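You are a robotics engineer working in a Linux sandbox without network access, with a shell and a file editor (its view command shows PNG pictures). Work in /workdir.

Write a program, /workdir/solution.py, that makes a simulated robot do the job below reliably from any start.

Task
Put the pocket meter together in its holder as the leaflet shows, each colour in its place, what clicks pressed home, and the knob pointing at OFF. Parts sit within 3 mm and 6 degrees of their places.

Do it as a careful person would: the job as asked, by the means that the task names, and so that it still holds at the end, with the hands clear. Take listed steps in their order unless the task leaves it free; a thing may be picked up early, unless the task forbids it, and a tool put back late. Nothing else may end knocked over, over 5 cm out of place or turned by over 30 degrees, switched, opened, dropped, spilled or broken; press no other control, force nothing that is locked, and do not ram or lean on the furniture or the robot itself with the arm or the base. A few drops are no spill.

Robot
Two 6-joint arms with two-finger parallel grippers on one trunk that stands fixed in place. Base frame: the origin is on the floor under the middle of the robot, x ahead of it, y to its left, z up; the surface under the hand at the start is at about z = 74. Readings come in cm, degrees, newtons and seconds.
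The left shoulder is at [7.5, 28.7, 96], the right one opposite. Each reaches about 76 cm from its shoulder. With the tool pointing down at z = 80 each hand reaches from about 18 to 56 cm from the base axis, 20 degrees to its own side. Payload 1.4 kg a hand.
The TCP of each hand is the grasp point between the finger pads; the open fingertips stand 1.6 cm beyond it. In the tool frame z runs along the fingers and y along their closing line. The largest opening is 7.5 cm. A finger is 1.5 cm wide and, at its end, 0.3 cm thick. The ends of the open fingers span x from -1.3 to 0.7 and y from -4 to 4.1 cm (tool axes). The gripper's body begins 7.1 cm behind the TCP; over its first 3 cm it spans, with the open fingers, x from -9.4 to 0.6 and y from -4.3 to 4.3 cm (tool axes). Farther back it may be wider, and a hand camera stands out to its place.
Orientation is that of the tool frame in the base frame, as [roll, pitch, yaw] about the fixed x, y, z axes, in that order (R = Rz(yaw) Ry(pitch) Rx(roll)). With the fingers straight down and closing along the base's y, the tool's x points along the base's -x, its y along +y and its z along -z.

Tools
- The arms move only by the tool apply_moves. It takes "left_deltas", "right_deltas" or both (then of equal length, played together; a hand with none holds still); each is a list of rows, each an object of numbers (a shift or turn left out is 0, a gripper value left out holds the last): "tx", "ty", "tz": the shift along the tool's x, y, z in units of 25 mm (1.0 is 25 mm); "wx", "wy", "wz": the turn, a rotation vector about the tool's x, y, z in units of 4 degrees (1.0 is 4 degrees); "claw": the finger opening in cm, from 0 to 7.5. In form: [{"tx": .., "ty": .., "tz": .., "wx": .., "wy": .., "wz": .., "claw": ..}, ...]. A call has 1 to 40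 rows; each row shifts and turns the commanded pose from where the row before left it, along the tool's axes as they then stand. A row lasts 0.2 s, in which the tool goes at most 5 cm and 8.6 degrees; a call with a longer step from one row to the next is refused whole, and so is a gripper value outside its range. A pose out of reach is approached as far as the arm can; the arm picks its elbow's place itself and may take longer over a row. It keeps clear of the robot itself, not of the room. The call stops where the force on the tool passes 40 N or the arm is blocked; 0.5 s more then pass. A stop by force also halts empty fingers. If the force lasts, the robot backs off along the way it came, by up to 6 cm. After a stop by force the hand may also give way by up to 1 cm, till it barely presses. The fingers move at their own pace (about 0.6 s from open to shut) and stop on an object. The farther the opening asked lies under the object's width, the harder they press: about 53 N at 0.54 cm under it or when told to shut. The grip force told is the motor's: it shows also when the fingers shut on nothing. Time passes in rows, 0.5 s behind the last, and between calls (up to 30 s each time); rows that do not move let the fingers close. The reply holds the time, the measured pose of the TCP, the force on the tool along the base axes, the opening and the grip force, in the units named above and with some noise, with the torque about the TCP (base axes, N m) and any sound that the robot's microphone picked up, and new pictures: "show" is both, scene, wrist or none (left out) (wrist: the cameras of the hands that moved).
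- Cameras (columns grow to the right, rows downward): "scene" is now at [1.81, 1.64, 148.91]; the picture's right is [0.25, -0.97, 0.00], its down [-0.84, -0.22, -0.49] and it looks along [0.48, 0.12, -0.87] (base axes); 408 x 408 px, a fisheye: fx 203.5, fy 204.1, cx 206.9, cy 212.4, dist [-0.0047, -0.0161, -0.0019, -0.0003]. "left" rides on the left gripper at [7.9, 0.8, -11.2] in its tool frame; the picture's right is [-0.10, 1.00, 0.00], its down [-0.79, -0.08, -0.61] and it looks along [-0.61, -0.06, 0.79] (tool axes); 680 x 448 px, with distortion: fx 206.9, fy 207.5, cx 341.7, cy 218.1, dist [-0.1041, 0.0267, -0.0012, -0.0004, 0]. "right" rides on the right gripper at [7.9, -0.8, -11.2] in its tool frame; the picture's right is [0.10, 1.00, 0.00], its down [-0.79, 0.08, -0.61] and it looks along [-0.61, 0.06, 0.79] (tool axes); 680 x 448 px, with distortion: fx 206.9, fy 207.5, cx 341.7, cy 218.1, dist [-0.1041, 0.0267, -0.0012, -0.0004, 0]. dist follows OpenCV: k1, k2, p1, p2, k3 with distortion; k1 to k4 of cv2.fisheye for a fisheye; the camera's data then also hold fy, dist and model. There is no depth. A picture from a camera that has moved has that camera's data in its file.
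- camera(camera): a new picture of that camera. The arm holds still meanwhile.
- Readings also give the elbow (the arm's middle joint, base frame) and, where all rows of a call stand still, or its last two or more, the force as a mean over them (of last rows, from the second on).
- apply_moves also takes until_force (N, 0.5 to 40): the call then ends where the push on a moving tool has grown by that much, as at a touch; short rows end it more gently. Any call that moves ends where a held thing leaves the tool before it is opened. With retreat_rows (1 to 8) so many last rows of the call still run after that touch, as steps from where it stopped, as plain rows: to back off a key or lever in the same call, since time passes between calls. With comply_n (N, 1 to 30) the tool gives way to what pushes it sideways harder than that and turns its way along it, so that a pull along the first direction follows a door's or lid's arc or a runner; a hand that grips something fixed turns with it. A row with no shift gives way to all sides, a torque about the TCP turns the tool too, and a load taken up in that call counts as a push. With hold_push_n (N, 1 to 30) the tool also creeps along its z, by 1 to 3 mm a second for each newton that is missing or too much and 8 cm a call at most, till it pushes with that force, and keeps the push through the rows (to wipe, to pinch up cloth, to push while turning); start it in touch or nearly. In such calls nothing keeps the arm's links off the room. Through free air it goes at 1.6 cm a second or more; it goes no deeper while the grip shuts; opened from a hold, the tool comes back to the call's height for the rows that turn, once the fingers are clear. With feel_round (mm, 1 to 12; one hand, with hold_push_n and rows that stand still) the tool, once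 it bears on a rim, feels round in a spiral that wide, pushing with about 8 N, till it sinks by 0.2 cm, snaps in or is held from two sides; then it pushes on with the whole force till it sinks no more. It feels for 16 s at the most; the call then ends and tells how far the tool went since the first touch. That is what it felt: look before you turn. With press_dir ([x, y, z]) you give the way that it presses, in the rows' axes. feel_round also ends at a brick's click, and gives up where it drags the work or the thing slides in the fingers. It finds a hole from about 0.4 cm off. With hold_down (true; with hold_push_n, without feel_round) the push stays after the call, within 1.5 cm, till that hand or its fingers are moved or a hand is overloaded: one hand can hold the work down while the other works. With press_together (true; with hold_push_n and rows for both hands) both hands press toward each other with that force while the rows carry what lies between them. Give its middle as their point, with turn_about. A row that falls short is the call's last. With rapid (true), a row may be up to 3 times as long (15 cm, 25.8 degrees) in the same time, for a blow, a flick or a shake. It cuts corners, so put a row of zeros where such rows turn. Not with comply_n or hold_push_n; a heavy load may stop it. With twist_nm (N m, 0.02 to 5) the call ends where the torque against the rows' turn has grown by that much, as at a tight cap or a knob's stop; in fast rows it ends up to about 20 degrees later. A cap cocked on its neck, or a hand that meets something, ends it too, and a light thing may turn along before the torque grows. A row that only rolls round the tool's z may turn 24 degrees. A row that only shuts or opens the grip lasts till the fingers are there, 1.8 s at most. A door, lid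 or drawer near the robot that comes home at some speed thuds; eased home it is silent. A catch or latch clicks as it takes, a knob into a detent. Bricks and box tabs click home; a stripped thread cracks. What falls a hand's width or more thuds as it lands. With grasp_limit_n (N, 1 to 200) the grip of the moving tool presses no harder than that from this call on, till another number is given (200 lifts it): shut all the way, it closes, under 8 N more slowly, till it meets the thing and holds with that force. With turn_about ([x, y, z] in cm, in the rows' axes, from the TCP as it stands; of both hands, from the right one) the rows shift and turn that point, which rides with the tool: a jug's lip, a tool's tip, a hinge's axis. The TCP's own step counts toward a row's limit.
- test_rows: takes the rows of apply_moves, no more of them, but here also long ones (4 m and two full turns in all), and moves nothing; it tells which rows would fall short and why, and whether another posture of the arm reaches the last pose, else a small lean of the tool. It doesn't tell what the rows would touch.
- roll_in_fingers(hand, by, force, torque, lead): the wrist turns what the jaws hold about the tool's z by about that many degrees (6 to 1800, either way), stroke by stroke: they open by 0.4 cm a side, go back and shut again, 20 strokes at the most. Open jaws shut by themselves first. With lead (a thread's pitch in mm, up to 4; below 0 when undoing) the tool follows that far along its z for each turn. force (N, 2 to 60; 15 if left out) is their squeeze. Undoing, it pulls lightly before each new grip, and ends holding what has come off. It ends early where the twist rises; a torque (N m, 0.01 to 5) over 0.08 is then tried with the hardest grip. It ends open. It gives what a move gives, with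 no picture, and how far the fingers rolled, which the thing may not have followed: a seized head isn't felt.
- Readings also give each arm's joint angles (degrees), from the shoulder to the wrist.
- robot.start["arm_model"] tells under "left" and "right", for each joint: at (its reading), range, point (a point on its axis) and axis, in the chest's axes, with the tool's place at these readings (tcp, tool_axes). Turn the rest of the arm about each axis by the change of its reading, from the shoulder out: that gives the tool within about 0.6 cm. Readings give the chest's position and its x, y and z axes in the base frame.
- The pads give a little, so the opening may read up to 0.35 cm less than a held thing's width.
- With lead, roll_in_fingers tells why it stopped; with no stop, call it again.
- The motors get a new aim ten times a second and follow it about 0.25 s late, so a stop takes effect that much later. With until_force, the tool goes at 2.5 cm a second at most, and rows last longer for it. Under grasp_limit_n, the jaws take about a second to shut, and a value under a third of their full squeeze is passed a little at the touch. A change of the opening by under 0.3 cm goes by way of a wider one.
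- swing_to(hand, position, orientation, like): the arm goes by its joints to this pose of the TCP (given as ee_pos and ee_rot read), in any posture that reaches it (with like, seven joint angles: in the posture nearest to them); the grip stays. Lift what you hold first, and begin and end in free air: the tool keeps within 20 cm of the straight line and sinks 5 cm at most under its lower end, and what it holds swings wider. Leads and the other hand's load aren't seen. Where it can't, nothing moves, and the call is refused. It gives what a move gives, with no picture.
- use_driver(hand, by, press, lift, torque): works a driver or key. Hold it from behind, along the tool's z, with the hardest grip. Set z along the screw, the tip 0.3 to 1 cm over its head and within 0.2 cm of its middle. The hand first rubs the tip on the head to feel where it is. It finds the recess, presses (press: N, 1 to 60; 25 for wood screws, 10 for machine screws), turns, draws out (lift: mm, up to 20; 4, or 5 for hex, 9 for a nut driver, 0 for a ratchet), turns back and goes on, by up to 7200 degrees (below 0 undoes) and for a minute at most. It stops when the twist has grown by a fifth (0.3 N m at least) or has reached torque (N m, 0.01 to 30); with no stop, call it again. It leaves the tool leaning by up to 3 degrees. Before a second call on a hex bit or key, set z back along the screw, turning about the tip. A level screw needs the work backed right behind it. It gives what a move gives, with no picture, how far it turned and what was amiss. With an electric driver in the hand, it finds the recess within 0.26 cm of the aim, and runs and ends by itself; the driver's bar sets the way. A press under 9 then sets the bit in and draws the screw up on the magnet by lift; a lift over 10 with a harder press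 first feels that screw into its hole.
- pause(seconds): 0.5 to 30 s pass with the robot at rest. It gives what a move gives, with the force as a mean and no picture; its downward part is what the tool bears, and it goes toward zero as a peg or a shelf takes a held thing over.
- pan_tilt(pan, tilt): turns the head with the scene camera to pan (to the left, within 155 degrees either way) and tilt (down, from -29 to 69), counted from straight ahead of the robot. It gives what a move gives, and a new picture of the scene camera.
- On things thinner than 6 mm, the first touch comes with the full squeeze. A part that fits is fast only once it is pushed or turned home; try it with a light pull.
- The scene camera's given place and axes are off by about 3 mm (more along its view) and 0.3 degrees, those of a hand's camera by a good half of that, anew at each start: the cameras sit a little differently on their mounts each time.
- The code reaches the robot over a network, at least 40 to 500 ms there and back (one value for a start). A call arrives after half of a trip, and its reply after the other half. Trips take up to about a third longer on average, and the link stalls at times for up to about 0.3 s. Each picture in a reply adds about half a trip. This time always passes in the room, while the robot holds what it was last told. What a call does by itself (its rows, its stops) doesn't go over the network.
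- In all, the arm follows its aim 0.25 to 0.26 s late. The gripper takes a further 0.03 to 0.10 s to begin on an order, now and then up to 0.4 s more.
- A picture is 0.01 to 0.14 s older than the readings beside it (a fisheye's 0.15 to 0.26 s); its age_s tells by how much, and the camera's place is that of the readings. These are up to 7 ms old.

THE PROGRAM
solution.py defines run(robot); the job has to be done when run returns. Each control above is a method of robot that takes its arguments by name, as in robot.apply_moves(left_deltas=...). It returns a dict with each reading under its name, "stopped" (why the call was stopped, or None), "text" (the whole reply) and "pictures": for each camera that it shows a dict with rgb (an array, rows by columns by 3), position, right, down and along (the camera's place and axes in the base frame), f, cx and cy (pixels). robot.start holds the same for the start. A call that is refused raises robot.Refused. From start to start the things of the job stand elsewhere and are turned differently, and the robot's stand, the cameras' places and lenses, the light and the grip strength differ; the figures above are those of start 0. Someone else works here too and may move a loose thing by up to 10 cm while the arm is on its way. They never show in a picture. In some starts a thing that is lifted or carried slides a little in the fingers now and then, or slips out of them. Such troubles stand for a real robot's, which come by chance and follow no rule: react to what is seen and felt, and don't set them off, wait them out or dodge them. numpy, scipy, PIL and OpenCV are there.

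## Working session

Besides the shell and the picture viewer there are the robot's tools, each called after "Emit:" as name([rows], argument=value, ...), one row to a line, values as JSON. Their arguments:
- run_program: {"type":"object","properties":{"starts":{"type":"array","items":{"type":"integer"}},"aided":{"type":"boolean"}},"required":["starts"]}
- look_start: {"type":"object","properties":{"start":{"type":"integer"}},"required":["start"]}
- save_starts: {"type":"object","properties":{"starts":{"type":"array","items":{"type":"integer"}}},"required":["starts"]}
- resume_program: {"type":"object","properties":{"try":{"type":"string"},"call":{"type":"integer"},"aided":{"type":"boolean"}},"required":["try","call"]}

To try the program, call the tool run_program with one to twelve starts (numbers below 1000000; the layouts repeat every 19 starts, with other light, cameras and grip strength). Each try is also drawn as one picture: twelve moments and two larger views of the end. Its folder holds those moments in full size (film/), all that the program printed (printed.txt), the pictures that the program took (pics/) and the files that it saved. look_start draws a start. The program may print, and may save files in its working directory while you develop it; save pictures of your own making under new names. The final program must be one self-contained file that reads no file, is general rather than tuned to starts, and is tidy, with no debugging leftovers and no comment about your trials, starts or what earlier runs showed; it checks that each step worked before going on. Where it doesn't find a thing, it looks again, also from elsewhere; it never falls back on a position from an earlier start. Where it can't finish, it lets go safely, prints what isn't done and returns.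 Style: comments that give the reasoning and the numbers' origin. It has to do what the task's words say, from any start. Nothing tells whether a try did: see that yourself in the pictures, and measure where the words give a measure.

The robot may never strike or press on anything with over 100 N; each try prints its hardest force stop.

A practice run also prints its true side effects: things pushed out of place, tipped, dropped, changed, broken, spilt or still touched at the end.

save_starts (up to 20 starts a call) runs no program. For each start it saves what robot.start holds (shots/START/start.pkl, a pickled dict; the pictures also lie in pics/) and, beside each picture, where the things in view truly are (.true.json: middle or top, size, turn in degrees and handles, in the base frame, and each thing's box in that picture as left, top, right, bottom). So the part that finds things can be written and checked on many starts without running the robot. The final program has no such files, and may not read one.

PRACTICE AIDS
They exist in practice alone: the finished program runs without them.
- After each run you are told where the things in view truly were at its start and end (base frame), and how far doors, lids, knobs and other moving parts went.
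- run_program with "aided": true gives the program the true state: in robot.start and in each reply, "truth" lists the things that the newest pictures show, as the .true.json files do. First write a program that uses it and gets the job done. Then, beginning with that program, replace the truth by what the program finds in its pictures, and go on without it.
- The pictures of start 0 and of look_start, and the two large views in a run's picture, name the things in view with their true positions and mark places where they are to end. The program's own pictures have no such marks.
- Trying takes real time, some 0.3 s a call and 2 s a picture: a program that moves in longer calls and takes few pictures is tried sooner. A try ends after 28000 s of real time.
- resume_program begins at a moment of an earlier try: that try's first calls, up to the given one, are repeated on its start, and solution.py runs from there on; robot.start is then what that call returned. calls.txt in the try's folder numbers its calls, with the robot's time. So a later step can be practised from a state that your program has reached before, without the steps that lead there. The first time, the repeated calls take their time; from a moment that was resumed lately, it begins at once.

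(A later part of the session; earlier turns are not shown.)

```bash
cd /workdir && cat src/h_job.py
```

```text
# ---------------------------------------------------------------- the job

GRIP_FORCE = 25
HOVER = 1.2                 # fingertips that have come down to this height over their grip touch nothing yet
GAP = 0.7                   # degrees of shoulder, about 5 mm, left to go while a part is lined up
# Where to aim beside the seat, try by try, in the tool's axes: the camera is least sure along x.
SEEKING = ((0, 0), (0, 0), (0.09, 0), (-0.09, 0), (0, 0.07), (0, -0.07))


class Job:
    def __init__(self, robot):
        self.robot, self.bench = robot, Bench()
        self.arms = self.left, self.right = Arm(robot, 'left'), Arm(robot, 'right')
        self.active = self.plan = None

    # ---- getting about

    @staticmethod
    def parked(arm):
        """Out at the arm's own side, clear of the other arm and of the scene camera's view."""
        return hand((24, 48 * arm.sign, 98), 45 * arm.sign)

    def travel(self, arm, T, **options):
        """Up, across, and to a stop above T. After a move that went wrong, the robot finds the way
        across by itself, higher by the 5 cm that it may sink."""
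        over = aloft(T, arm.bodies())
        if arm.astray:
            with contextlib.suppress(Interrupted):
                arm.through([raised(aloft(arm.place(), arm.bodies()), 5)])
            arm.swing(next((raised(over, by) for by in (5, 3) if arm.room(raised(over, by)) > 0), over))
        up = aloft(arm.place(), arm.bodies())
        arm.through([up] * int(norm(gap(up, arm.place())) > 0.3) + [over], **options)

    def use(self, arm):
        if self.active not in (arm, None):
            self.travel(self.active, self.parked(self.active))
        self.active = arm
        return arm

    def view_from(self, arm, point, distance, yaws=None, leans=(10, 15, 20, 25, 30, 35, 5, 0, -5)):
        """Looks at a point on the table, or as nearly at it as the arm reaches."""
        towards = np.r_[(point - shoulder(arm.sign))[:2], 0]
        yaws = yaws or [0.5 * np.degrees(np.arctan2(towards[1], towards[0]))]
        for back, yaw, lean in itertools.product(range(0, 30, 4), yaws, leans):
            T = hand(point - back * towards / norm(towards), yaw, lean) @ pose((0, 0, -distance))
            if arm.room(T) > 8 and self.bench.clearance(apply(T, HAND_POINTS)) > 3:
                with contextlib.suppress(Interrupted, self.robot.Refused):      # wherever the hand gets to, it sees something
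                    self.travel(self.use(arm), T, claw=7.5)
                return self.bench.look(self.active)
        return None

    # ---- finding things

    def survey(self):
        bench = self.bench
        for arm in self.arms:
            arm.swing(self.parked(arm))
        for pan, tilt in ((12, 60), (12, 48), (-10, 60), (35, 60)):
            if bench.furnish(View(self.robot.pan_tilt(pan=pan, tilt=tilt)['pictures']['scene'])):
                break
        if not all(name in bench.things for name in FURNITURE):
            raise Failure('the holder or a parts board is nowhere to be seen')
        for arm, support, names in ((self.left, 'tray', ON_TRAY), (self.right, 'mat', ON_MAT)):
            middle = apply(bench[support].T, (0, 0, 1))
            # The first picture shows the holder too, and so teaches the arm where it truly is.
            self.view_from(arm, (middle + bench['holder'].T[:3, 3]) / 2, 20)
            for shift in (0, -6, 6):
                view = self.view_from(arm, middle + (shift, 0, 0), 15)
                for name in names:
                    if view and bench.trust(name) < 1.15:
                        bench.find(view, name, middle, 12.5 if support == 'mat' else 8)
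                if min(bench.trust(name) for name in names) >= 1.15:
                    break

    def search(self, name):
        """Looks for a part from above its last place, and then from above all the others."""
        bench = self.bench
        home = bench['tray' if name in ON_TRAY else 'mat'].T
        spots = [bench[name].T[:3, 3] * (1, 1, 0) + (0, 0, TABLE + 1)] if name in bench.things else []
        spots += [apply(home, (x, 0, 1)) for x in (0, -7, 7)] + [apply(bench['holder'].T, (x, 0, 1)) for x in (0, -14)]
        for spot in spots:
            view = self.view_from(self.left if spot[1] > 4 else self.right, spot, 13)
            if bench.trust(name) or view and (bench.recall(view, name) or bench.find(view, name, spot, 12)):
                return
        raise Failure('it is nowhere to be seen')

    # ---- taking a part

    def pick(self, name):
        """Takes a part up, and sets the plan for it."""
        bench, shunned = self.bench, []
        for _ in range(7):
            if not bench.trust(name):
                self.search(name)
            plan = self.plan = make_plan(bench, self.arms, name, shunned)
            planned = {thing.name: thing.T for thing in bench.loose()}
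            log('PLAN', name, plan.final, plan.info)  #DBG
            arm = self.use(plan.arm)
            self.travel(arm, bench[name].T @ plan.H, claw=plan.opening)
            with contextlib.suppress(self.robot.Refused):
                arm.swing(arm.place())
            if self.reach_for(name, plan, planned) and self.grasp(name, plan):
                return
            if self.undisturbed(name, planned):
                shunned.append(plan.grip[:2])
        raise Failure('it could not be gripped')

    def undisturbed(self, name, planned):
        """Whether the part and its neighbours still lie as they did for the plan."""
        bench = self.bench
        if not bench.trust(name):
            return False
        near = [thing for thing in bench.loose() if norm(gap(thing.T, bench[name].T)[:2]) < 6]
        return all(thing.name in planned and norm(gap(thing.T, planned[thing.name]) * (1, 1, 1, 0.05, 0.05, 0.05)) < 0.5
                   for thing in near)

    def reach_for(self, name, plan, planned):
        """Brings the open fingers down round the part."""
        bench, arm = self.bench, plan.arm
        for height, pace in ((HOVER, 2.0), (0, 0.6)):
            if not (bench.look(arm) and self.undisturbed(name, planned)):
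                return False
            arm.through([bench[name].T @ pose((0, 0, height)) @ plan.H], pace)
        T = bench[name].T @ plan.H
        log('  down', gap(arm.place(), T))  #DBG
        if gap(arm.place(), T)[2] > 0.4:        # a finger has landed on something
            return False
        arm.trim(T, np.eye(4), 0.1, 30 if name in ROUND else 2, rise=0.08)
        log('  trimmed', gap(arm.place(), T))  #DBG
        return True

    def grasp(self, name, plan):
        """Shuts the fingers, and measures the part in them while it still lies."""
        bench, arm, part = self.bench, plan.arm, PARTS[name]
        arm.snapped = False     # a part that has entered its seat may click as the fingers set it square
        if name in FUSES:
            # Told to shut, the fingers would hit so thin a thing with their full squeeze. In its
            # clips a fuse is held lightly, so that it can swivel between the pads and lie down.
            arm.claw(plan.width + 0.1)
            arm.claw(plan.width - 0.38, grasp_limit_n=GRIP_FORCE / (2 if plan.entered else 1))
        else:
            arm.claw(0, grasp_limit_n=GRIP_FORCE)
        log('  shut', arm.width, plan.width, arm.reply[arm.side + '_grip_force'])  #DBG
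        lying = bench[name].T
        if not plan.width - 0.3 < arm.width < plan.width + 0.2:
            arm.claw(plan.opening)
            return False
        H = plan.H
        if len(part.widths) > 4:        # a round grip leaves the part's turn as it is
            H = flat(*part.point, yaw_of(inv(lying) @ arm.place() @ inv(H))) @ inv(pose(part.point)) @ H
        # The pads centre the part and set it square; it keeps its place along them.
        slip = gap(inv(arm.place()) @ lying @ H, np.eye(4)) * (1, 0, 1, 0, 1, 0)
        arm.held, arm.grip = bench.things.pop(name), nudge(np.eye(4), slip) @ inv(H)
        view = bench.look(arm)
        if view:
            before = arm.grip  #DBG
            along = 0.03 if name in FUSES else 0.06     # seen from its end, a fuse hardly shows its place along the pads
            arm.grip = bench.fit_load(view, arm, (along, 0.02, 0.03, 0.5, 1, 2 if name == 'board' else 0.5)).T
            log('  grip', 'slip', slip, 'fit', gap(arm.grip, before), 'dz', gap(arm.load(), lying))  #DBG
        if not plan.entered:
            arm.through([pose(lying[:3, 2] * 1.5) @ arm.place()], 0.6)
        return True

    # ---- putting it down

    def watch_load(self, plan, push=0):
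        """Looks at the seat, and whether the part still lies in the fingers as it did. Gives its pose."""
        bench, arm = self.bench, plan.arm
        if arm.width < plan.width - 0.3:
            raise Dropped('the fingers are empty')
        view = bench.look(arm, push)
        if not view:
            return raised(arm.load(), 0.025 * push)
        # Weight and push slide a part up or down. Only a big one in free air shows its distance and
        # tilt as well; given that freedom, a small or half hidden one would fit in many a wrong pose.
        along, tilt = (0.02, 1) if push else (0.15, 6) if arm.held.shape.radius > 1.8 else (0.04, 1.5)
        steady = bench.fit_load(view, arm, (0.02, 0.01, 0.01, 0.2, 0.3, 0.5))
        slid = bench.fit_load(view, arm, (along, 0.02, 0.4, 0.5, tilt, 3))
        log('  load', steady.score, gap(steady.T, arm.grip), slid.score, gap(slid.T, arm.grip), 'SLID' * (slid.score > max(1.2 * steady.score, 0.45)))  #DBG
        arm.grip = (slid if slid.score > max(1.2 * steady.score, 0.45) else steady).T
        return view.T @ inv(arm.mount) @ arm.grip

    def goal(self, name, plan):
        part = PARTS[name]
        return self.bench[part.base].T @ part.seat @ plan.spin if plan.final else plan.goal

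    def within_reach(self, name, plan):
        """Whether the arm still gets to the goal; a part that has turned in the fingers may forbid it."""
        return plan.arm.room(self.goal(name, plan) @ inv(plan.arm.grip)) > -2

    def line_up(self, name, plan, offset):
        """Brings the load to where a turn of the shoulder alone takes it into the mouth of its seat.
        The seats forgive about 1 mm; the demands ease as the tries go on."""
        arm = plan.arm
        for slack in np.linspace(1, 2, 6) * (1 if plan.final else 2):
            if not self.within_reach(name, plan):
                return False
            heading = 30 if name in ROUND else np.degrees(0.04 * slack / arm.held.shape.radius)
            mouth = pose(offset) @ raised(self.goal(name, plan), plan.target.entry)
            turns, shifts = arm.turns_to(mouth, arm.grip, heading)
            if abs(turns[LIFT] - GAP - 0.1) > 0.5 or np.abs(turns[PITCH:]).max() > 1.5:
                arm.through([arm.place(arm.joints(mouth @ inv(arm.grip)) - GAP * ONLY_LIFT)], 2.0)
            elif turns[ROLL] or shifts[PITCH:].max() > 0.05 * slack:
                arm.trim(mouth, arm.grip, 0.035 * slack, heading)
            else:
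                return True
            self.watch_load(plan)
        return arm.turns_to(mouth, arm.grip, 30)[1][PITCH:].max() < 0.2

    def insert(self, name, plan, offset):
        """One try at the seat; tells whether the part went in."""
        arm, part = plan.arm, PARTS[name]
        if not self.line_up(name, plan, offset):
            return False
        goal, arm.snapped = pose(offset) @ self.goal(name, plan), False
        home = arm.sink(goal, plan.target.entry, 3 if plan.final else 1)
        log('  in', gap(arm.load(), goal), arm.reply[arm.side + '_contact_force'], arm.width, arm.snapped)  #DBG
        if not plan.final:
            return gap(arm.load(), goal)[2] < 0.35 + 0.15 * arm.held.shape.radius
        if gap(arm.load(), goal)[2] > part.brim:
            return False
        return self.press_home(name, plan, home) if part.catch else self.height(name, plan, 3) < 0.17

    def height(self, name, plan, push):
        """How high the load stands over its seat under a push; the camera sees past the arm's bending."""
        seen, goal = self.watch_load(plan, push), self.goal(name, plan)
        log('  height', gap(seen, goal)[2])  #DBG
        return min(gap(seen, goal)[2], gap(plan.arm.load(), goal)[2] + 0.12 + 0.025 * push)

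    def shoves(self, name, plan):
        """Forces (down, along the meter) that free a part from a snag. The battery is rocked off a rib.
        A fuse that was seen with one end up on its stop is held down and slid towards the other end."""
        if name == 'battery':
            return [(3, 6), (17, 1), (3, -6), (17, -1)]
        x, _, z = (inv(self.bench[PARTS[name].base].T) @ plan.arm.load())[:3, 0]
        if name in FUSES and plan.entered and abs(z) > np.sin(np.radians(3)):
            return [(down, -np.sign(x * z) * along) for force in (7, 10, 13) for down, along in ((8, force), (17, 1))]
        return []

    def press_home(self, name, plan, about):
        """Presses harder and harder till a click is heard. Gives up only if the part is on the rim or
        has slid out of its seat: a pull on one that is inside would lift what it sits on."""
        arm, part = plan.arm, PARTS[name]
        if arm.snapped:
            return True
        axis = self.bench[part.base].T[:3, 0]
        for down, along in [(7, 0), (12, 0), (17, 0)] + self.shoves(name, plan) + [(22, 0)]:
            if arm.snapped or down > part.catch:
                break
            if abs(along) > 1:
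                arm.ease()
            arm.press(about, down * DOWN + along * axis)
            log(f'  press{down}', gap(arm.load(), self.goal(name, plan)), arm.reply[arm.side + '_contact_force'], arm.width, arm.snapped)  #DBG
            # These forces bend the hand aside by up to a centimetre; any more, and the part has gone along.
            if not arm.snapped and norm(gap(arm.load(), self.goal(name, plan))[:2]) > 1.0 + 0.05 * abs(along):
                arm.ease()
                return False
            if down == 7 and not (arm.snapped or plan.entered) and self.height(name, plan, down) > part.mouth:
                return False
        arm.ease()
        return True

    def put(self, name, plan):
        """Takes the held part to its goal and leaves it there. Tells whether it got there."""
        arm = plan.arm
        if plan.entered:
            home = arm.joints(raised(arm.place(), gap(self.goal(name, plan), arm.load())[2]))
            if self.press_home(name, plan, home) or not self.withdraw(name, plan):
                self.release(name, plan)
                return True
            plan.entered = False
        self.travel(arm, self.goal(name, plan) @ inv(arm.grip))
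        self.watch_load(plan)
        for x, y in SEEKING:
            if not self.within_reach(name, plan):
                break
            tool = arm.place()
            if self.insert(name, plan, (x * tool[:3, 0] + y * tool[:3, 1]) * (1, 1, 0)) or not self.withdraw(name, plan):
                self.release(name, plan)
                return True
        return False

    def withdraw(self, name, plan):
        """Lifts the load off its seat for a new try. If what it sits on comes along, the load
        was in after all: then both go back down, and the answer is no."""
        arm, base, before = plan.arm, PARTS[name].base, self.goal(name, plan)
        lay = self.bench[base].T
        arm.through([raised(arm.place(), max(0, before[2, 3] + plan.target.entry + 0.7 - arm.load()[2, 3]))], 1.0)
        self.watch_load(plan)
        if gap(self.goal(name, plan), before)[2] < 0.25:
            return True
        log('CAME ALONG', name, gap(self.goal(name, plan), before))  #DBG
        back = nudge(arm.load(), gap(before, self.goal(name, plan)) * (1, 1, 1, 0, 0, 0))
        arm.press(arm.sink(back, 0, 3), 7 * DOWN)
        arm.ease()
        self.bench[base].T = lay
        self.watch_load(plan)
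        return False

    def let_go(self, arm):
        """Enters the load as lying where the hand has it."""
        thing, thing.T = arm.held, arm.load()
        arm.held, self.bench.things[thing.name] = None, thing
        thing.spread = np.diag(np.square(LYING))
        return thing

    def release(self, name, plan):
        """Opens as far as the neighbours allow, draws back, and looks whether the part sits."""
        bench, arm, part = self.bench, plan.arm, PARTS[name]
        H = inv(plan.target.T) @ pose(gap(self.goal(name, plan), arm.load())[:3]) @ arm.place()
        spare = next((s for s in (1.0, 0.7, 0.45) if plan.target.squeeze(H, plan.width + s) <= 3), 0.3)
        thing = self.let_go(arm)
        thing.T, thing.seated, thing.clicked = self.goal(name, plan), plan.final, arm.snapped
        if plan.final:
            thing.spread = np.diag(np.square((0.06, 0.06, 0.06, 0.5, 0.5, 1e-3 if name in ROUND else 1.5)))
        if plan.final and part.base == 'board':     # it has a millimetre of play, and a press drags it
            bench['board'].spread = bench['board'].spread + np.diag(np.square((0.05, 0.03, 0, 0, 0, 0.2)))
        arm.claw(plan.width + spare)
        arm.through([raised(arm.place(), 1.5), raised(arm.place(), 3.5)], 1.0)
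        view = bench.look(arm)
        sure = arm.snapped or not part.catch
        if plan.final and name in FUSES and not sure:
            self.check_fuse(name)
        elif plan.final and view:
            self.check_seat(view, name, sure)
        # No click: a finger may have been in the way, so it gets one more press with the freest grip.
        # Not every click is heard, though; after that second press the picture alone decides.
        if not (sure or plan.entered):
            bench[name].seated = False

    def check_seat(self, view, name, sure=True):
        """Counts a part as loose if a picture shows it better off its seat, or not at all. It has to
        show that clearly where touch said otherwise, and by 3 mm; after a click by twice that."""
        thing, seat = self.bench[name], seat_of(self.bench, name)
        home = self.bench.fit_near_hand(view, name, seat, (0.04, 0.04, 0.04, 0.3, 0.3, 1))
        seen = self.bench.fit_near_hand(view, name, thing.T, (0.1, 0.1, 0.3, 4, 4, 4))
        log('SEAT', name, self.active.snapped, home.score, home.points, gap(home.T, seat), seen.score, gap(seen.T, seat))  #DBG
        far, better = (0.6, 0.1) if thing.clicked else (0.3, 0.1) if sure else (0.2, 0.04)
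        if apart(seen, seat) > far and seen.score > max(home.score + better, 0.4):
            log('NOT SEATED', name)  #DBG
            thing.T, thing.spread, thing.seated = seen.T, np.diag(np.square(LEANING)), False
        elif home.points > 25 and home.score < (0.15 if thing.clicked else 0.25):
            log('NOT SEATED, missing', name)  #DBG
            thing.seated, thing.missed = False, True

    def check_fuse(self, name):
        """Looks at a fuse from the side. With one end up on its stop it slopes by 7.5 degrees, which
        doesn't show from its end, where the camera is while the fingers hold it."""
        bench = self.bench
        yaws = [yaw_of(bench['board'].T) + s * self.active.sign * turn for turn in (90, 75, 60, 45) for s in SIDES]
        view = self.view_from(self.active, bench[name].T[:3, 3], 6, yaws, (30, 20, 10, 0))
        thing, seat = bench[name], seat_of(bench, name)
        thing.T, thing.seated = seat, False
        if view:
            for _ in range(3):
                seen = bench.fit_near_hand(view, name, thing.T, (0.15, 0.02, 0.15, 0.01, 6, 0.5))
                thing.T, thing.spread, thing.missed = seen.T, seen.spread, seen.score < 0.4
            thing.seated = not thing.missed and tilt_of(inv(seat) @ thing.T) < 2.5 and gap(thing.T, seat)[2] < 0.18
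            log('SIDE', name, seen.points, seen.score, gap(thing.T, seat)[[0, 2, 4]], thing.seated)  #DBG

    # ---- the whole

    def fit(self, name):
        """Gets a part home, and starts anew from wherever it is when that goes wrong."""
        for _ in range(12):
            if self.bench.seated(name):
                return
            try:
                if not self.active.held:
                    self.restore(PARTS[name].base)
                    self.pick(name)
                if not self.put(name, self.plan):
                    log('BACK', name)  #DBG
                    self.plan.set_aside(self.bench)
            except (Interrupted, self.robot.Refused) as trouble:
                log('INTERRUPTED', name, trouble)  #DBG
                if isinstance(trouble, Dropped) and self.active.held:
                    self.let_go(self.active).missed = True
        if not self.bench.seated(name):
            raise Failure('it would not go home')

    def restore(self, name):
        """Seats a part anew that has been knocked out of place, unless the rotor covers its handle."""
        bench = self.bench
        if unseated(bench, name) and not (name == 'board' and bench.seated('rotor')):
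            log('RESTORE', name, gap(bench[name].T, seat_of(bench, name)))  #DBG
            riders = [other for other, part in PARTS.items()
                      if part.base == name and other in bench.things and (bench.seated(other) or entered(bench, other))]
            bench[name].seated = False
            self.fit(name)
            for other in riders:
                bench[other].T = seat_of(bench, other)

    def inspect(self):
        """A last look from above at the front shell and at what sits on it, the knob's arrow included."""
        bench = self.bench
        view = self.view_from(self.active, bench['front shell'].T[:3, 3], 8)
        for name, part in PARTS.items():
            if view and 'front shell' in (name, part.base):
                self.check_seat(view, name)

    def retire(self):
        """Sets down what is still held, where it was taken, and takes the hands away."""
        arm = self.active
        with contextlib.suppress(Interrupted, self.robot.Refused):
            if arm and arm.held:
                self.travel(arm, self.plan.source.T @ inv(arm.grip))
                arm.through([self.plan.source.T @ inv(arm.grip)], 0.6, until_force=8)
        with contextlib.suppress(Interrupted, self.robot.Refused):
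            if arm and arm.held:
                arm.claw(arm.width + 0.6)
                self.let_go(arm)
            self.use(None)


def run(robot):
    job = Job(robot)
    step = 'looking round'
    try:
        job.survey()
        for step in PARTS:
            job.fit(step)
        job.inspect()
        for step in PARTS:
            if PARTS[step].base == 'front shell':
                job.fit(step)
    except (Failure, Interrupted, robot.Refused) as trouble:
        print(f'Stopped at {step}: {trouble}.')
    job.retire()
    missing = [name for name in PARTS if not job.bench.seated(name)]
    print('Not in place: ' + ', '.join(missing) + '.' if missing else 'The meter is together, with the knob at OFF.')
```

```bash
cd /workdir && cat src/a_head.py src/b_solids.py src/c_models.py
```

```text
import contextlib
import copy
import itertools
import re

import cv2
import numpy as np
from scipy.linalg import block_diag
from scipy.ndimage import gaussian_filter1d
from scipy.spatial import ConvexHull
from scipy.spatial.transform import Rotation


# ---------------------------------------------------------------- poses (4 x 4; cm and degrees)

def pose(xyz=(0, 0, 0), turn=(0, 0, 0)):
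    """A pose from a shift and a rotation vector."""
    T = np.eye(4)
    T[:3, :3] = cv2.Rodrigues(np.radians(np.asarray(turn, float)))[0]
    T[:3, 3] = xyz
    return T


def flat(x, y, z, yaw=0.0):
    return pose((x, y, z), (0, 0, yaw))


def inv(T):
    out = np.eye(4)
    out[:3, :3] = T[:3, :3].T
    out[:3, 3] = -T[:3, :3].T @ T[:3, 3]
    return out


def apply(T, points):
    return np.asarray(points, float) @ T[:3, :3].T + T[:3, 3]


def rotvec(R):
    return np.degrees(Rotation.from_matrix(R[:3, :3]).as_rotvec())


def gap(T, ref):
    """How T lies from ref: shift and rotation vector, both along the common frame's axes."""
    return np.r_[T[:3, 3] - ref[:3, 3], rotvec(T[:3, :3] @ ref[:3, :3].T)]


def nudge(T, step):
    """The inverse of gap: T shifted, and turned about its own origin."""
    out = pose(T[:3, 3] + step[:3], step[3:])
    out[:3, :3] = out[:3, :3] @ T[:3, :3]
    return out


def yaw_of(T):
    return np.degrees(np.arctan2(T[1, 0] - T[0, 1], T[0, 0] + T[1, 1]))


def tilt_of(T):
    return np.degrees(np.arccos(np.clip(T[2, 2], -1, 1)))


def wrap(angle, period=360.0):
    return (angle + period / 2) % period - period / 2


def norm(v):
    return float(np.linalg.norm(v))


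# ---------------------------------------------------------------- shapes made of convex solids

class Solid:
    """The convex hull of some points, with a colour. A solid that is not `traced` only hides and
    backs other things; its own edges are not used for measuring."""

    def __init__(self, points, colour, traced=True):
        self.points = np.asarray(points, float)
        self.colour = np.asarray(colour, float)
        hull = ConvexHull(self.points)
        self.planes = hull.equations[np.unique(hull.equations.round(5) + 0.0, axis=0, return_index=True)[1]]
        self.middle = (self.points.min(0) + self.points.max(0)) / 2
        self.radius = np.linalg.norm(self.points - self.middle, axis=1).max()
        normals = hull.equations[:, :3]
        self.edges = [np.r_[self.points[face[k - 1]], self.points[face[k - 2]], normals[i], normals[j]]
                      for i, face in enumerate(hull.simplices) for k, j in enumerate(hull.neighbors[i])
                      if traced and j > i and normals[i] @ normals[j] < 0.9995]


def box(x0, x1, y0, y1, z0, z1, colour, traced=True):
    return Solid([(x, y, z) for x in (x0, x1) for y in (y0, y1) for z in (z0, z1)], colour, traced)


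def slab(x, y, long, wide, z0, z1, colour, traced=True):
    return box(x - long / 2, x + long / 2, y - wide / 2, y + wide / 2, z0, z1, colour, traced)


def round_(x, y, profile, colour, traced=True, frame=np.eye(4)):
    """A solid of revolution about z from (diameter, height) pairs; 24 sides are round to 0.4 %."""
    a = np.radians(np.arange(0, 360, 15))
    rings = [np.c_[x + 0.503 * d * np.cos(a), y + 0.503 * d * np.sin(a), np.full(24, z)] for d, z in profile]
    return Solid(apply(frame, np.vstack(rings)), colour, traced)


def disc(x, y, diameter, z0, z1, colour, traced=True, frame=np.eye(4)):
    return round_(x, y, [(diameter, z0), (diameter, z1)], colour, traced, frame)


class Shape:
    def __init__(self, solids):
        self.solids = solids
        self.edges = np.array([e for s in solids for e in s.edges]).reshape(-1, 4, 3)
        self.owner = np.array([i for i, s in enumerate(solids) for _ in s.edges], int)  #DBG
        self.points = np.vstack([s.points for s in solids])
        self.size = np.ptp(self.points, axis=0)
        self.middle = self.points.min(0) + self.size / 2
        self.radius = np.linalg.norm(self.points - self.middle, axis=1).max()
        self.middles = np.array([s.middle for s in solids])
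        self.radii = np.array([s.radius for s in solids])
        self.hull = Solid(self.points, (0, 0, 0), False).planes


def cast(bodies, eye, rays, shade=None):
    """Follows unit rays from the eye into (shape, pose) bodies: distance, colour and body hit.
    shade tells for points on the first body what share of the light they get at most."""
    depth = np.full(len(rays), np.inf)
    colour = np.full((len(rays), 3), np.nan)
    which = np.full(len(rays), -1)
    for index, (shape, T) in enumerate(bodies):
        origin, local = apply(inv(T), eye), rays @ T[:3, :3]
        towards = shape.middles - origin
        reach = (towards ** 2).sum(1) - shape.radii ** 2
        near = towards @ local.T > np.where(reach > 0, np.sqrt(np.abs(reach)), -np.inf)[:, None]
        for solid, mask in zip(shape.solids, near):
            ids = np.flatnonzero(mask)
            if not len(ids):
                continue
            slope = solid.planes[:, :3] @ local[ids].T + 1e-12
            t = -(solid.planes[:, :3] @ origin + solid.planes[:, 3])[:, None] / slope
            entries = np.where(slope < 0, t, -np.inf)
            entry = entries.max(0)
            hit = (entry > 0) & (entry < np.where(slope > 0, t, np.inf).min(0)) & (entry < depth[ids])
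            ids = ids[hit]
            up = solid.planes[entries[:, hit].argmax(0), :3] @ T[2, :3]
            # The light comes from above: upright faces show at about 0.6 of a level one's value.
            light = 0.6 + 0.4 * np.maximum(up, -0.3)
            if shade and index == 0:
                light = np.minimum(light, shade(eye + rays[ids] * entry[hit, None]))
            colour[ids] = solid.colour * light[:, None]
            depth[ids], which[ids] = entry[hit], index
    return depth, colour, which


# ---------------------------------------------------------------- the things
# Sizes are those of the kit, measured in close pictures. Each thing's frame lies in the middle of
# its underside, with its axes as in the finished meter: x to the display's end, y to the left.

TABLE = 74.0
BLUE, GREY, SLATE, STEEL = (100, 124, 138), (144, 146, 142), (105, 110, 104), (165, 167, 170)
PURPLE, CREAM, GREEN, PALE_GREEN = (76, 63, 110), (200, 195, 177), (50, 118, 52), (140, 155, 131)
BLACK, WHITE, RED, ORANGE = (48, 49, 49), (222, 220, 216), (175, 50, 44), (213, 138, 58)
YELLOW, GOLD, BRASS, PAPER = (202, 160, 52), (170, 160, 85), (160, 145, 100), (250, 250, 240)
DULL_WHITE = (170, 170, 158)
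SIDES = (-1, 1)
RING = (2.0, -5.55)
FILM = 0.004        # the thickness given to print and paint


def ring(x, y, outer, inner, z, colour, ground):
    return [disc(x, y, outer, z, z + FILM, colour), disc(x, y, inner, z, z + 1.5 * FILM, ground)]


def bore(x, y, diameter, z, colour):
    """A hole, as the dark spot that it makes in the face at z."""
    return disc(x, y, diameter, z, z + 2 * FILM, 0.4 * np.array(colour))


def fence(x0, x1, half, thick, z0, z1, colour):
    """Four walls, given by their outer faces."""
    return [box(x0, x1, s * half, s * (half - thick), z0, z1, colour) for s in SIDES] \
        + [box(x, x + s * thick, -half, half, z0, z1, colour) for x, s in ((x0, 1), (x1, -1))]


def bevelled(x0, x1, y0, y1, z0, z1, bevel, colour):
    corners = [(x, y, z) for x in ((x0, 1), (x1, -1)) for y in ((y0, 1), (y1, -1)) for z in ((z0, 1), (z1, -1))]
    return Solid([[v + s * bevel * (k != free) for k, (v, s) in enumerate(corner)]
                  for corner in corners for free in range(3)], colour)


def holder_shape():
    """The holder with the back shell in it; its frame lies on the table."""
    plate, floor = 0.5, 0.81
    solids = [slab(0, 0, 18.12, 9.92, 0, plate, STEEL), slab(0, 0, 16.3, 5.9, plate, floor, PURPLE)]
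    solids += fence(-8.2, 8.2, 3.0, 0.3, plate, 2.8, PURPLE)
    solids += fence(-7.9, 7.9, 2.7, 0.18, floor, 3.05, PURPLE)
    for s in SIDES:
        solids += [box(x0, x1, s * 3.05, s * 3.74, plate, 1.49, CREAM)
                   for x0, x1 in ((-8.95, -6.24), (-1.2, 1.2), (6.24, 8.95))]
        solids += [box(s * 8.25, s * 8.95, y0, y1, plate, 1.49, CREAM)
                   for y0, y1 in ((-3.05, -1.44), (-0.8, 0.8), (1.44, 3.05))]
        solids += [box(x - 0.51, x + 0.51, s * 1.81, s * 2.6, floor, 2.62, PURPLE) for x in (-7.2, 1.4, 7.2)]
        solids += [box(x - 0.1, x + 0.1, s * 1.41, s * 2.6, floor, 1.49, PURPLE) for x in (-4.52, -1.48)]
        solids += [part for t in SIDES for part in ring(t * 5.24, s * 4.4, 0.77, 0.46, plate, BLACK, STEEL)]
        solids += [slab(-3.0 + s * 0.62, -2.04, 0.55, 0.45, floor, floor + FILM, CREAM)]
    solids += [slab(-3.0, 0.26, 2.32, 4.02, floor, floor + FILM, CREAM),
               slab(-3.0, 0.26, 2.32 - 0.25, 4.02 - 0.25, floor, floor + 2 * FILM, PURPLE)]
    return Shape(solids)


def board_shape():
    top = 0.16
    solids = [slab(0, 0, 15.33, 4.95, 0, top, GREEN),
              slab(-3.4, 0, 1.16, 0.63, top, 0.34, BLACK),
              round_(0.6, 0, [(0.68, top), (0.68, 1.0), (0.56, 1.11)], SLATE)]
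    solids += fence(2.76, 5.63, 2.45, 0.17, top, 0.51, WHITE)
    for k, (outer, inner) in enumerate(((3.03, 2.74), (2.4, 2.13), (1.81, 1.48))):
        solids += ring(0.6, 0, outer, inner, top + k * FILM, GOLD, GREEN)
    for s, colour in ((1, WHITE), (-1, ORANGE)):
        solids += [slab(6.6, s * 1.3, 0.94, 0.94, top, 0.91, BLACK),
                   disc(6.6, s * 1.3, 0.37, 0.91, 1.51, SLATE),
                   slab(-3.39, s * 1.3, 1.42, 1.23, top, top + FILM, colour),
                   disc(-6.58, s * 1.31, 0.56, top, 2.6, YELLOW), bore(-6.58, s * 1.31, 0.31, 2.6, BLACK)]
        for t in SIDES:
            x = -3.39 + t * 1.29
            solids += [slab(x, s * 1.3, 0.6, 0.71, top, 0.56, BRASS),
                       slab(-3.39 + t * 1.74, s * 1.3, 0.1, 0.59, top, 0.98, BRASS)]
            solids += [slab(x, s * 1.3 + u * 0.44, 0.6, 0.12, top, 1.12, BRASS) for u in SIDES]
    return Shape(solids)


def front_shape():
    top = 1.8
    solids = [slab(0, 0, 16.4, 6.0, 0, top, CREAM), bore(0.58, 0, 0.85, top, BLACK),
              box(3.35, 5.0, -1.85, 1.85, top, top + FILM, BLACK, False),
              disc(2.29, 0, 0.3, top, top + FILM, RED)]
    for s, colour in ((1, BLACK), (-1, RED)):
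        solids += ring(-6.6, s * 1.3, 2.17, 1.72, top, colour, CREAM)
        solids += [bore(-6.6, s * 1.3, 0.85, top, BLACK), bore(6.58, s * 1.3, 1.19, top, BLACK)]
    return Shape(solids)


def mat_shape():
    """The grey parts board, with the fuses' cradles and the ring that the knob stands in."""
    top = 0.8
    solids = [bevelled(-11.5, 11.5, -9.2, 9.2, -0.2, top, 0.13, GREY)]
    for x, y in itertools.product((-9.4, -7.0), (2.0, 6.0)):
        solids += [slab(x, y, 0.48, 1.16, top, top + 0.76, BLACK)]
        solids += [slab(x, y + s * 0.47, 0.44, 0.22, top, top + 1.17, BLACK, False) for s in SIDES]
    solids += [Solid([apply(flat(*RING, 0, a + b), (r, 0, z)) for b in (0, 30) for r in (0.52, 1.0) for z in (top, top + 0.76)],
                     BLACK) for a in range(0, 360, 30)]
    return Shape(solids)


def tray_shape():
    """The black parts board; the circuit board lies on two rails."""
    return Shape([bevelled(-10, 10, -7.6, 7.6, -0.2, 0.8, 0.13, BLACK)]
                 + [slab(s * 4.0, -4.5, 0.8, 4.0, 0.8, 1.8, BLACK, False) for s in SIDES])


def fuse_shape(colour):
    lying = pose((0, 0, 0.31), (0, 90, 0))
    return Shape([disc(0, 0, 0.6, -1.0, 1.0, colour, frame=lying)]
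                 + [disc(0, 0, 0.6, s * 1.0, s * 1.6, STEEL, frame=lying) for s in SIDES])


def battery_shape():
    """Its terminals point to -y."""
    return Shape([bevelled(-1.31, 1.31, -1.14, 2.45, 0, 1.68, 0.13, RED),
                  bevelled(-1.31, 1.31, -2.03, -1.14, 0, 1.68, 0.13, BLACK)]
                 + [disc(s * 0.6, 0, 0.58, 2.0, 2.45, STEEL, frame=pose((0, 0, 0.85), (90, 0, 0))) for s in SIDES])


def button_shape(colour):
    return Shape([round_(0, 0, [(1.08, 0), (1.08, 1.21), (0.81, 1.38)], colour)])


def collar_shape(colour):
    return Shape([disc(0, 0, 1.56, 0, 0.98, colour), bore(0, 0, 0.97, 0.98, colour)])


def knob_shape():
    """The arrow points along x."""
    top = 2.18
    return Shape([round_(0, 0, [(0.55, 0), (0.75, 0.12), (0.75, 0.68)], PURPLE), disc(0, 0, 2.88, 0.68, 1.08, PURPLE),
                  bevelled(-1.4, 1.4, -0.45, 0.45, 0.9, top, 0.17, PURPLE),
                  Solid([(x, y, z) for x, y in ((1.31, 0), (0.29, 0.29), (0.29, -0.29)) for z in (top, top + FILM)], WHITE)])


# A shut finger's sections at tip, knee and root, in the tool's frame: z, x from, x to, y from, y to.
FINGER = np.array([(1.5, -0.62, 0.59, 0.0, 0.27), (-1.14, -2.9, 0.57, 0.06, 0.75), (-5.99, -5.49, 0.53, 0.37, 2.81)])


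def finger_shape(side):
    return Shape([Solid([(x, side * y, z) for z, x0, x1, y0, y1 in pair for x in (x0, x1) for y in (y0, y1)], BLACK)
                  for pair in (FINGER[:2], FINGER[1:])])


SHAPES = {
    1: finger_shape(1), -1: finger_shape(-1),
    'palm': Shape([box(-9.4, 0.9, -6.5, 6.5, -12.0, -6.0, BLACK, False)]),
    'table': Shape([box(-24, 40, -29.5, 80, -3, 0, BLUE, False)]),
    'leaflet': Shape([Solid([(x, s * 21.2, z) for x, z in ((-8.3, 0), (8.3, 0), (0, 26.6)) for s in SIDES], PAPER)]),
    'holder': holder_shape(), 'mat': mat_shape(), 'tray': tray_shape(),
    'battery': battery_shape(), 'board': board_shape(), 'front shell': front_shape(), 'knob': knob_shape(),
    'white fuse': fuse_shape(WHITE), 'orange fuse': fuse_shape(ORANGE),
    'white button': button_shape(WHITE), 'black button': button_shape(BLACK),
    'black collar': collar_shape(BLACK), 'red collar': collar_shape(RED),
    'rotor': Shape([disc(0, 0, 3.17, 0, 0.36, YELLOW), disc(0, 0, 1.55, 0.36, 1.32, YELLOW), bore(0, 0, 0.97, 1.32, YELLOW)]),
    'display': Shape([slab(0, 0, 2.4, 4.4, 0, 1.16, DULL_WHITE), slab(0, 0, 2.26, 4.3, 1.16, 1.39, PALE_GREEN)]),
}
FURNITURE = ('holder', 'mat', 'tray')
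ON_TRAY = ('board', 'front shell')
# Big things come first, so that a small one is not seen in a piece of a big one of its colour.
ON_MAT = ('battery', 'rotor', 'knob', 'display', 'orange fuse', 'white fuse', 'black collar', 'red collar',
          'black button', 'white button')
ROUND = ('rotor', 'black collar', 'red collar', 'black button', 'white button')
FUSES = ('orange fuse', 'white fuse')
TWO_WAY = ('display',) + FUSES      # the same after half a turn
```

```bash
cd /workdir && cat src/e_arm.py
```

```text
# ---------------------------------------------------------------- the arms
# Six joints: shoulder pan and lift, elbow, wrist pitch, yaw and roll. Lengths and ranges are those
# of robot.start['arm_model'], but the elbow is kept 14 degrees short of stretched.

LIMITS = np.array([(-148, 173), (-88, 118), (28, 175), (-88, 88), (2, 178), (-118, 118)], float)
UPPER_ARM, FOREARM, BEND = 26.4, np.hypot(24.5, 6.0), np.arctan2(6.0, 24.5)
WRIST_TO_TOOL = pose((0, 0, 0), (0, 90, 0)) @ pose((4.4, 0, 16.63))

# Measured on the arms, for each joint. A motor stays where it is while its command lies within
# FRICTION (degrees) of SAG from it. Once it slides, it comes to rest SCATTER from where it should.
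FRICTION = np.array([0.4, 1.55, 0.9, 0.7, 0.75, 0.7])
SAG = np.array([0, -0.27, -0.25, 0.15, 0, 0])
SCATTER = np.array([0.1, 0.15, 0.3, 0.2, 0.1, 0.1])
PLAY = np.array([0.2, 0, 0, 0, 0, 0])       # how far a motor may stray without taking its link along
TRAILING = np.array([0, 0, 0, 0.7, 0.7, 0.7])       # rows of its speed that it trails beyond the common delay
STIFFNESS = np.array([140, 140, 140, 17.5, 17.5, 17.5])     # N cm a degree
LIFT, PITCH, YAW, ROLL = 1, 3, 4, 5
ONLY_LIFT, DOWN = np.eye(6)[LIFT], -np.eye(3)[2]

# What sets the true hand apart from its readings: the motors' zeros (6), a shift of the whole arm
# (3), and a rest that holds only near the posture where it was seen (6).
REST = np.array([0.15, 0.15, 0.15, 0.3, 0.3, 0.3])
ERROR_SIZES = np.r_[np.full(6, 2.0), np.full(3, 1.0), REST]


def shoulder(sign):
    return np.array([6.0, 30.0 * sign, 96.0])


def forward(sign, q):
    pitch = q[1] + q[2] - 90 + q[3]
    a, b, c = np.radians(q[1]), np.radians(q[1] + q[2]) - BEND, np.radians(pitch)
    out = 2 + UPPER_ARM * np.sin(a) + FOREARM * np.sin(b) + 7.4 * np.cos(c)
    up = UPPER_ARM * np.cos(a) + FOREARM * np.cos(b) - 7.4 * np.sin(c)
    return (flat(*shoulder(sign), -sign * q[0]) @ pose((out, 0, up), (0, pitch, 0))
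            @ flat(0, 0, 0, sign * (q[4] - 90)) @ pose(turn=(-sign * q[5], 0, 0)) @ WRIST_TO_TOOL)


def inverse(sign, T):
    """The joint angles for a pose of the tool; beyond reach the elbow comes out stretched."""
    wrist = T @ inv(WRIST_TO_TOOL)
    x, y, z = wrist[:3, 3] - shoulder(sign)
    pan = np.degrees(np.arctan2(y, x))
    M = flat(0, 0, 0, -pan) @ wrist
    pitch, yaw, roll = np.arctan2(-M[2, 0], M[0, 0]), np.arcsin(np.clip(M[1, 0], -1, 1)), np.arctan2(-M[1, 2], M[1, 1])
    out, up = np.hypot(x, y) - 2 - 7.4 * np.cos(pitch), z + 7.4 * np.sin(pitch)
    fold = np.arccos(np.clip((out ** 2 + up ** 2 - UPPER_ARM ** 2 - FOREARM ** 2) / (2 * UPPER_ARM * FOREARM), -1, 1))
    lift = np.arctan2(out, up) - np.arctan2(FOREARM * np.sin(fold), UPPER_ARM + FOREARM * np.cos(fold))
    return np.r_[-sign * pan, np.degrees([lift, fold + BEND, pitch + np.pi / 2 - lift - fold - BEND,
                                         np.pi / 2 + sign * yaw, -sign * roll])]


def slopes(function, x):
    """How a pose changes with each of the numbers that it depends on."""
    T = function(x)
    return np.array([gap(function(x + 0.01 * e), T) / 0.01 for e in np.eye(len(x))]).T


def hand(xyz, yaw=0.0, lean=0.0):
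    """A pose of the tool: fingers down, tips leaning out towards yaw, the camera on the other side."""
    return flat(*xyz, yaw) @ pose(turn=(0, 180 - lean, 0))


def hand_bodies(width):
    return [(SHAPES[side], flat(0, side * width / 2, 0)) for side in SIDES] + [(SHAPES['palm'], np.eye(4))]


def raised(T, by):
    return flat(0, 0, by) @ T


def eased(count):
    """Shares of a way, for a move that starts and ends gently."""
    s = np.arange(1, count + 1) / count
    return s - 0.6 * np.sin(2 * np.pi * s) / (2 * np.pi)


class Interrupted(Exception):
    """A move did not go as commanded."""


class Dropped(Interrupted):
    """The load has left the fingers."""


class Arm:
    """One arm. Poses that go in and out are true ones, as far as its camera has taught it."""

    def __init__(self, robot, side):
        self.robot, self.side, self.sign = robot, side, 1 if side == 'left' else -1
        self.errors, self.spread = np.zeros(15), np.diag(ERROR_SIZES ** 2)
        self.sag, self.drag = SAG.copy(), np.zeros(6)       # drag: friction beyond what was expected
        self.angles = np.delete(robot.start[side + '_joint angles'], 2)
        self.held = self.grip = None    # the thing in the fingers, and its pose in the tool's frame
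        self.snapped = False            # whether the last thing heard was a part clicking home
        self.astray = False             # whether a move has stopped or fallen short since the last swing
        self.take(robot.start)
        self.aim, self.seen_at = forward(self.sign, self.motors), self.angles
        self.mount = self.find_mount(View(robot.start['pictures'][side]))

    def find_mount(self, view):
        """The camera's pose in the tool's frame, corrected by where the fingers show."""
        view.T = inv(self.aim) @ view.T
        fingers = [Thing(side, flat(0, side * self.width / 2, 0)) for side in SIDES]
        backdrop = Thing('table', pose((0, 0, 12), (180, 0, 0)))
        adjust(view, fingers, [Thing('palm', np.eye(4)), backdrop], (view.T, 0.2 ** 2 * np.eye(6)))
        log('mount', self.side, view.T[:3, 3], mean_score(fingers))  #DBG
        return view.T

    def bodies(self):
        """Hand and load in the tool's frame."""
        return hand_bodies(self.width) + ([(self.held.shape, self.grip)] if self.held else [])

    # ---- readings and true poses

    def take(self, reply):
        """Notes a reply. The joint angles are rounded to 0.1 degrees, so the tool's place refines them."""
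        self.listen(reply)
        q = np.delete(reply[self.side + '_joint angles'], 2)
        weighted = 5 * slopes(lambda q: forward(self.sign, q), q)[:3]
        miss = 5 * (reply[self.side + '_ee_pos'] - forward(self.sign, q)[:3, 3])
        self.motors = q + np.linalg.solve(weighted.T @ weighted + np.eye(6), weighted.T @ miss)
        self.angles = np.clip(self.angles, self.motors - PLAY, self.motors + PLAY)
        self.width = reply[self.side + '_gripper_width']
        self.reply = reply  #DBG

    def listen(self, reply):
        for sound in re.findall('snap|pop', reply.get('heard', '')):
            self.snapped = sound == 'snap'

    def fade(self, q):
        return np.exp(-0.5 * (norm(q - self.seen_at) / 20) ** 2)

    def place(self, q=None, errors=None):
        """The tool's true pose, now or at other joint angles."""
        errors = self.errors if errors is None else errors
        q = self.angles if q is None else q
        return nudge(pose(errors[6:9]) @ forward(self.sign, q + errors[:6]), errors[9:] * self.fade(q))

    def load(self):
        return self.place() @ self.grip

    def joints(self, T):
        """The joint angles at which the tool truly has the pose T."""
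        T = pose(-self.errors[6:9]) @ T
        rest = self.errors[9:] * self.fade(inverse(self.sign, T) - self.errors[:6])
        return inverse(self.sign, nudge(T, -rest)) - self.errors[:6]

    def room(self, T):
        """Degrees left to the nearest joint limit. None are left where camera or gripper would come near
        the space that the robot keeps free round its stand (x < 19, z < 87 as read) and shoulder (10 cm)."""
        q = self.joints(T)
        points = apply(forward(self.sign, q), [self.mount[:3, 3], (-9.4, 4.3, -7.1), (-9.4, -4.3, -7.1)])
        free = ((points[:, 0] > 20.5) | (points[:, 2] > 88.2)) & (np.linalg.norm(points - shoulder(self.sign), axis=1) > 13)
        return min((q - LIMITS[:, 0]).min(), (LIMITS[:, 1] - q).min()) if free.all() else -5.0

    def picture(self):
        """A picture, the camera's expected pose and its covariance: the first half of a Kalman step."""
        reply = self.robot.camera(camera=self.side)
        self.listen(reply)
        view = View(reply['pictures'][self.side])
        keep = np.r_[np.ones(9), np.full(6, self.fade(self.angles))]
        self.errors, self.spread = self.errors * keep, self.spread * np.outer(keep, keep)
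        self.spread[9:, 9:] += np.diag(REST ** 2 * (1.1 - keep[9:] ** 2))
        self.seen_at = self.angles
        self.effect = slopes(lambda errors: self.place(errors=errors) @ self.mount, self.errors)
        view.T, view.spread = self.place() @ self.mount, self.effect @ self.spread @ self.effect.T
        view.riders = [(shape, inv(self.mount) @ T) for shape, T in self.bodies()]
        return view

    def learn(self, view):
        """The second half: takes in where the picture puts the camera."""
        expected = self.effect @ self.spread @ self.effect.T
        gain = self.spread @ self.effect.T @ np.linalg.inv(expected)
        for _ in range(2):
            self.errors = self.errors + gain @ gap(view.T, self.place() @ self.mount)
        self.spread = self.spread - gain @ (expected - view.spread) @ gain.T

    # ---- moving

    def send(self, commands, claw=None, **options):
        """Commands the motors through angles, one set a row, or more rows where a step is too long."""
        rows, aims = [], []
        commands = [np.r_[q[:PITCH], np.clip(q, *LIMITS.T)[PITCH:]] for q in commands]
        for aim in [forward(self.sign, q) for q in commands] or [self.aim]:
            step = gap(aim, self.aim)
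            count = int(max(norm(step[:3]) / 4.8, norm(step[3:]) / 8.3)) + 1
            for _ in range(count):
                local = np.r_[step[:3] @ self.aim[:3, :3] / 2.5, step[3:] @ self.aim[:3, :3] / 4] / count
                rows.append(dict(zip(('tx', 'ty', 'tz', 'wx', 'wy', 'wz'), map(float, local.round(6)))))
                self.aim = nudge(self.aim, step / count)
                aims.append(self.aim)
        if claw is not None:
            rows[0]['claw'] = float(np.clip(claw, 0, 7.5))
        for first in range(0, len(rows), 40):
            reply = self.robot.apply_moves(**{self.side + '_deltas': rows[first:first + 40]}, **options)
            self.take(reply)
            if reply['stopped']:
                self.aim, self.astray = forward(self.sign, self.motors), True       # a stop sets the command to about the reading
                raise (Dropped if 'left the tool' in reply['stopped'] else Interrupted)(reply['stopped'])
            short = re.search(r'out of reach.*?row (\d+)', reply['text'])
            if short:       # the call has ended at that row, and its command stands
                self.aim, self.astray = aims[first + int(short[1]) - 1], True
                raise Interrupted('a pose was out of reach')

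    def swing(self, T):
        """Through free air by the robot's own planner. This also tells the command anew, which rows
        can't: they are steps, and their errors add up by some millimetres in a hundred calls."""
        self.sag = SAG.copy() if self.astray else self.sag
        q = self.joints(T) + self.sag
        aim = forward(self.sign, q)
        angles = Rotation.from_matrix(aim[:3, :3]).as_euler('xyz', degrees=True)
        self.take(self.robot.swing_to(hand=self.side, position=aim[:3, 3].tolist(), orientation=angles.tolist(),
                                      like=np.insert(q, 2, 0).tolist()))
        self.aim, self.astray = aim, False

    def friction(self):
        """The shoulder's friction grows with the load that it bears."""
        return FRICTION + self.drag + 0.96 * (np.sin(np.radians(self.motors[LIFT])) - 0.7) * ONLY_LIFT

    def follow(self, path, free=True, **options):
        """Takes the joints through a list of angles. One that is to turn is commanded ahead by its
        friction. The others get the command at which friction holds them best, and so do all at the
        end of a move through free air; what that move is missed by is made good in later ones."""
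        before, sense, commands = self.angles, np.zeros(6), []
        for last, q in zip([before] + path + path[-1:], path + path[-1:] * 2):
            sense = np.clip(sense + (q - last) / 0.05, -1, 1)
            commands.append(q + self.sag + sense * self.friction() + TRAILING * (q - last))
        self.send(commands + [q + self.sag] * free, **options)
        self.angles = np.where(np.abs(sense) == 1, self.motors, self.angles)
        miss = q - self.angles
        log('    follow', self.side, len(commands), 'step', q - before, 'miss', miss, 'sag', self.sag, 'drag', self.drag)  #DBG
        if free and np.abs(miss).max() < 2.5:       # a greater miss is no matter of friction
            stuck = (np.ptp([before] + path, axis=0) < 1.5) & (np.abs(self.angles - before) < 0.05)     # it lacked more than it shows
            lack = np.clip(miss + stuck * sense * SCATTER, -0.8, 0.8) * (np.abs(sense) == 1)
            self.sag = np.clip(self.sag + 0.2 * lack, SAG - 1.3, SAG + 1.3)
            self.drag = np.clip(self.drag + 0.12 * lack * sense, -0.6 * FRICTION, FRICTION)

    def line(self, start, end, pace):
        """Joint angles along a straight way, at most `pace` cm a row. The hand turns about the
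        upright in the sense that the wrist's range allows, so that a level load stays level.
        Where that turn would swing the wrist out of reach, the way bows inwards or upwards."""
        q0, q1 = self.joints(start), self.joints(end)
        between = [forward(self.sign, q0 + s * (q1 - q0)) for s in np.linspace(0, 1, 7)]
        yaw = sum(yaw_of(b @ inv(a)) for a, b in zip(between, between[1:]))
        yaw += wrap(yaw_of(end @ inv(start)) - yaw)
        step = gap(nudge(end, np.array([0, 0, 0, 0, 0, -yaw])), start)
        count = int(1.6 * max(norm(step[:3]) / pace, np.hypot(norm(step[3:]), yaw) / (2 * pace))) + 1
        inwards = (shoulder(self.sign) - start[:3, 3]) * (1, 1, 0)
        bows = [size * way for size in (0, 2, 4, 7, 10) for way in (inwards / norm(inwards), -DOWN)]
        for bow in bows * int(abs(yaw) > 10) + bows[:1]:
            poses = [nudge(nudge(start, s * step), np.r_[bow * np.sin(np.pi * s), 0, 0, s * yaw]) for s in eased(count)]
            if min(map(self.room, poses)) > min(2, self.room(start) - 0.5, self.room(end) - 0.5):
                break
        return [self.joints(T) for T in poses]

    def through(self, poses, pace=4.0, **options):
        """Straight from pose to pose. A joint that would turn by less than it scatters is left alone."""
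        q = self.angles
        path = [q for a, b in zip([self.place()] + poses, poses) for q in self.line(a, b, pace)]
        needed = np.ptp([q] + path, axis=0) > 1.5 * SCATTER
        self.follow([np.where(needed, angles, q) for angles in path], **options)

    def turns_to(self, T, frame, heading):
        """The turns of shoulder and wrist that bring a frame on the tool to T's place and, if it is
        off by more than `heading` degrees, to its yaw. The elbow, which scatters most, has no part."""
        q = self.angles
        J, miss = slopes(lambda q: self.place(q) @ frame, q), gap(T, self.place() @ frame)
        rows, joints = [0, 1, 2, 5], [LIFT, PITCH, YAW, ROLL]
        count = 4 if abs(miss[5]) > heading else 3
        turns = np.zeros(6)
        turns[joints[:count]] = np.linalg.solve(J[np.ix_(rows[:count], joints[:count])], miss[rows[:count]])
        return turns, np.abs(turns) * np.linalg.norm(J[:3], axis=0)

    def trim(self, T, frame, within, heading, rise=np.inf):
        """Pulses single joints, each till what it can put right is under `within` cm (the shoulder:
        under `rise`). The others stay put meanwhile. Tells whether anything had to move."""
        for count in range(10):
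            turns, shifts = self.turns_to(T, frame, heading)
            limits = np.array([np.inf, rise, np.inf, within, within, 0]) * (1 + 0.1 * count)
            log('   trim', turns, shifts)  #DBG
            if not (shifts > limits).any():
                break
            self.follow([self.angles + turns * (shifts > limits)])
        return count > 0

    def push(self, about, force):
        """How far beyond the angles `about` the motors must be commanded to push with a force."""
        return force @ slopes(self.place, about)[:3] / np.radians(1) / STIFFNESS

    def sink(self, T, entry, force):
        """Lowers the load to T and pushes lightly. Till the load is past `entry` the shoulder turns alone,
        which can't scatter it sideways; then the wrist keeps its way straight. Gives the angles at T."""
        q = self.angles
        J = slopes(lambda q: self.place(q) @ self.grip, q)[:3]
        inside = q + ONLY_LIFT * (T[2, 3] + max(entry - 0.15, 0) - self.load()[2, 3]) / J[2, LIFT]
        home = inside.copy()
        home[[LIFT, PITCH]] += np.linalg.lstsq(J[:, [LIFT, PITCH]], gap(T, self.place(inside) @ self.grip)[:3], rcond=None)[0]
        stops = [q, inside, home, home + self.push(home, force * DOWN) * ONLY_LIFT]
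        self.follow([q for a, b in zip(stops, stops[1:]) for q in np.linspace(a, b, int(abs(b - a)[LIFT] / 0.3) + 2)[1:]], False)
        return home

    def press(self, about, force):
        push, start = self.push(about, force), inverse(self.sign, self.aim)
        end = about + self.sag + push + np.clip(push / 0.1, -1, 1) * self.friction()
        with contextlib.suppress(Interrupted):      # the jolt of a part that shoots home may stop the call
            self.send(list(np.linspace(start, end, 5)[1:]) + [end] * 2)

    def ease(self):
        """Takes a push off but for what friction holds, some 4 N: the least pull would undo a click."""
        self.send([self.angles + self.sag])

    def claw(self, width, **options):
        self.send([], width, **options)
```

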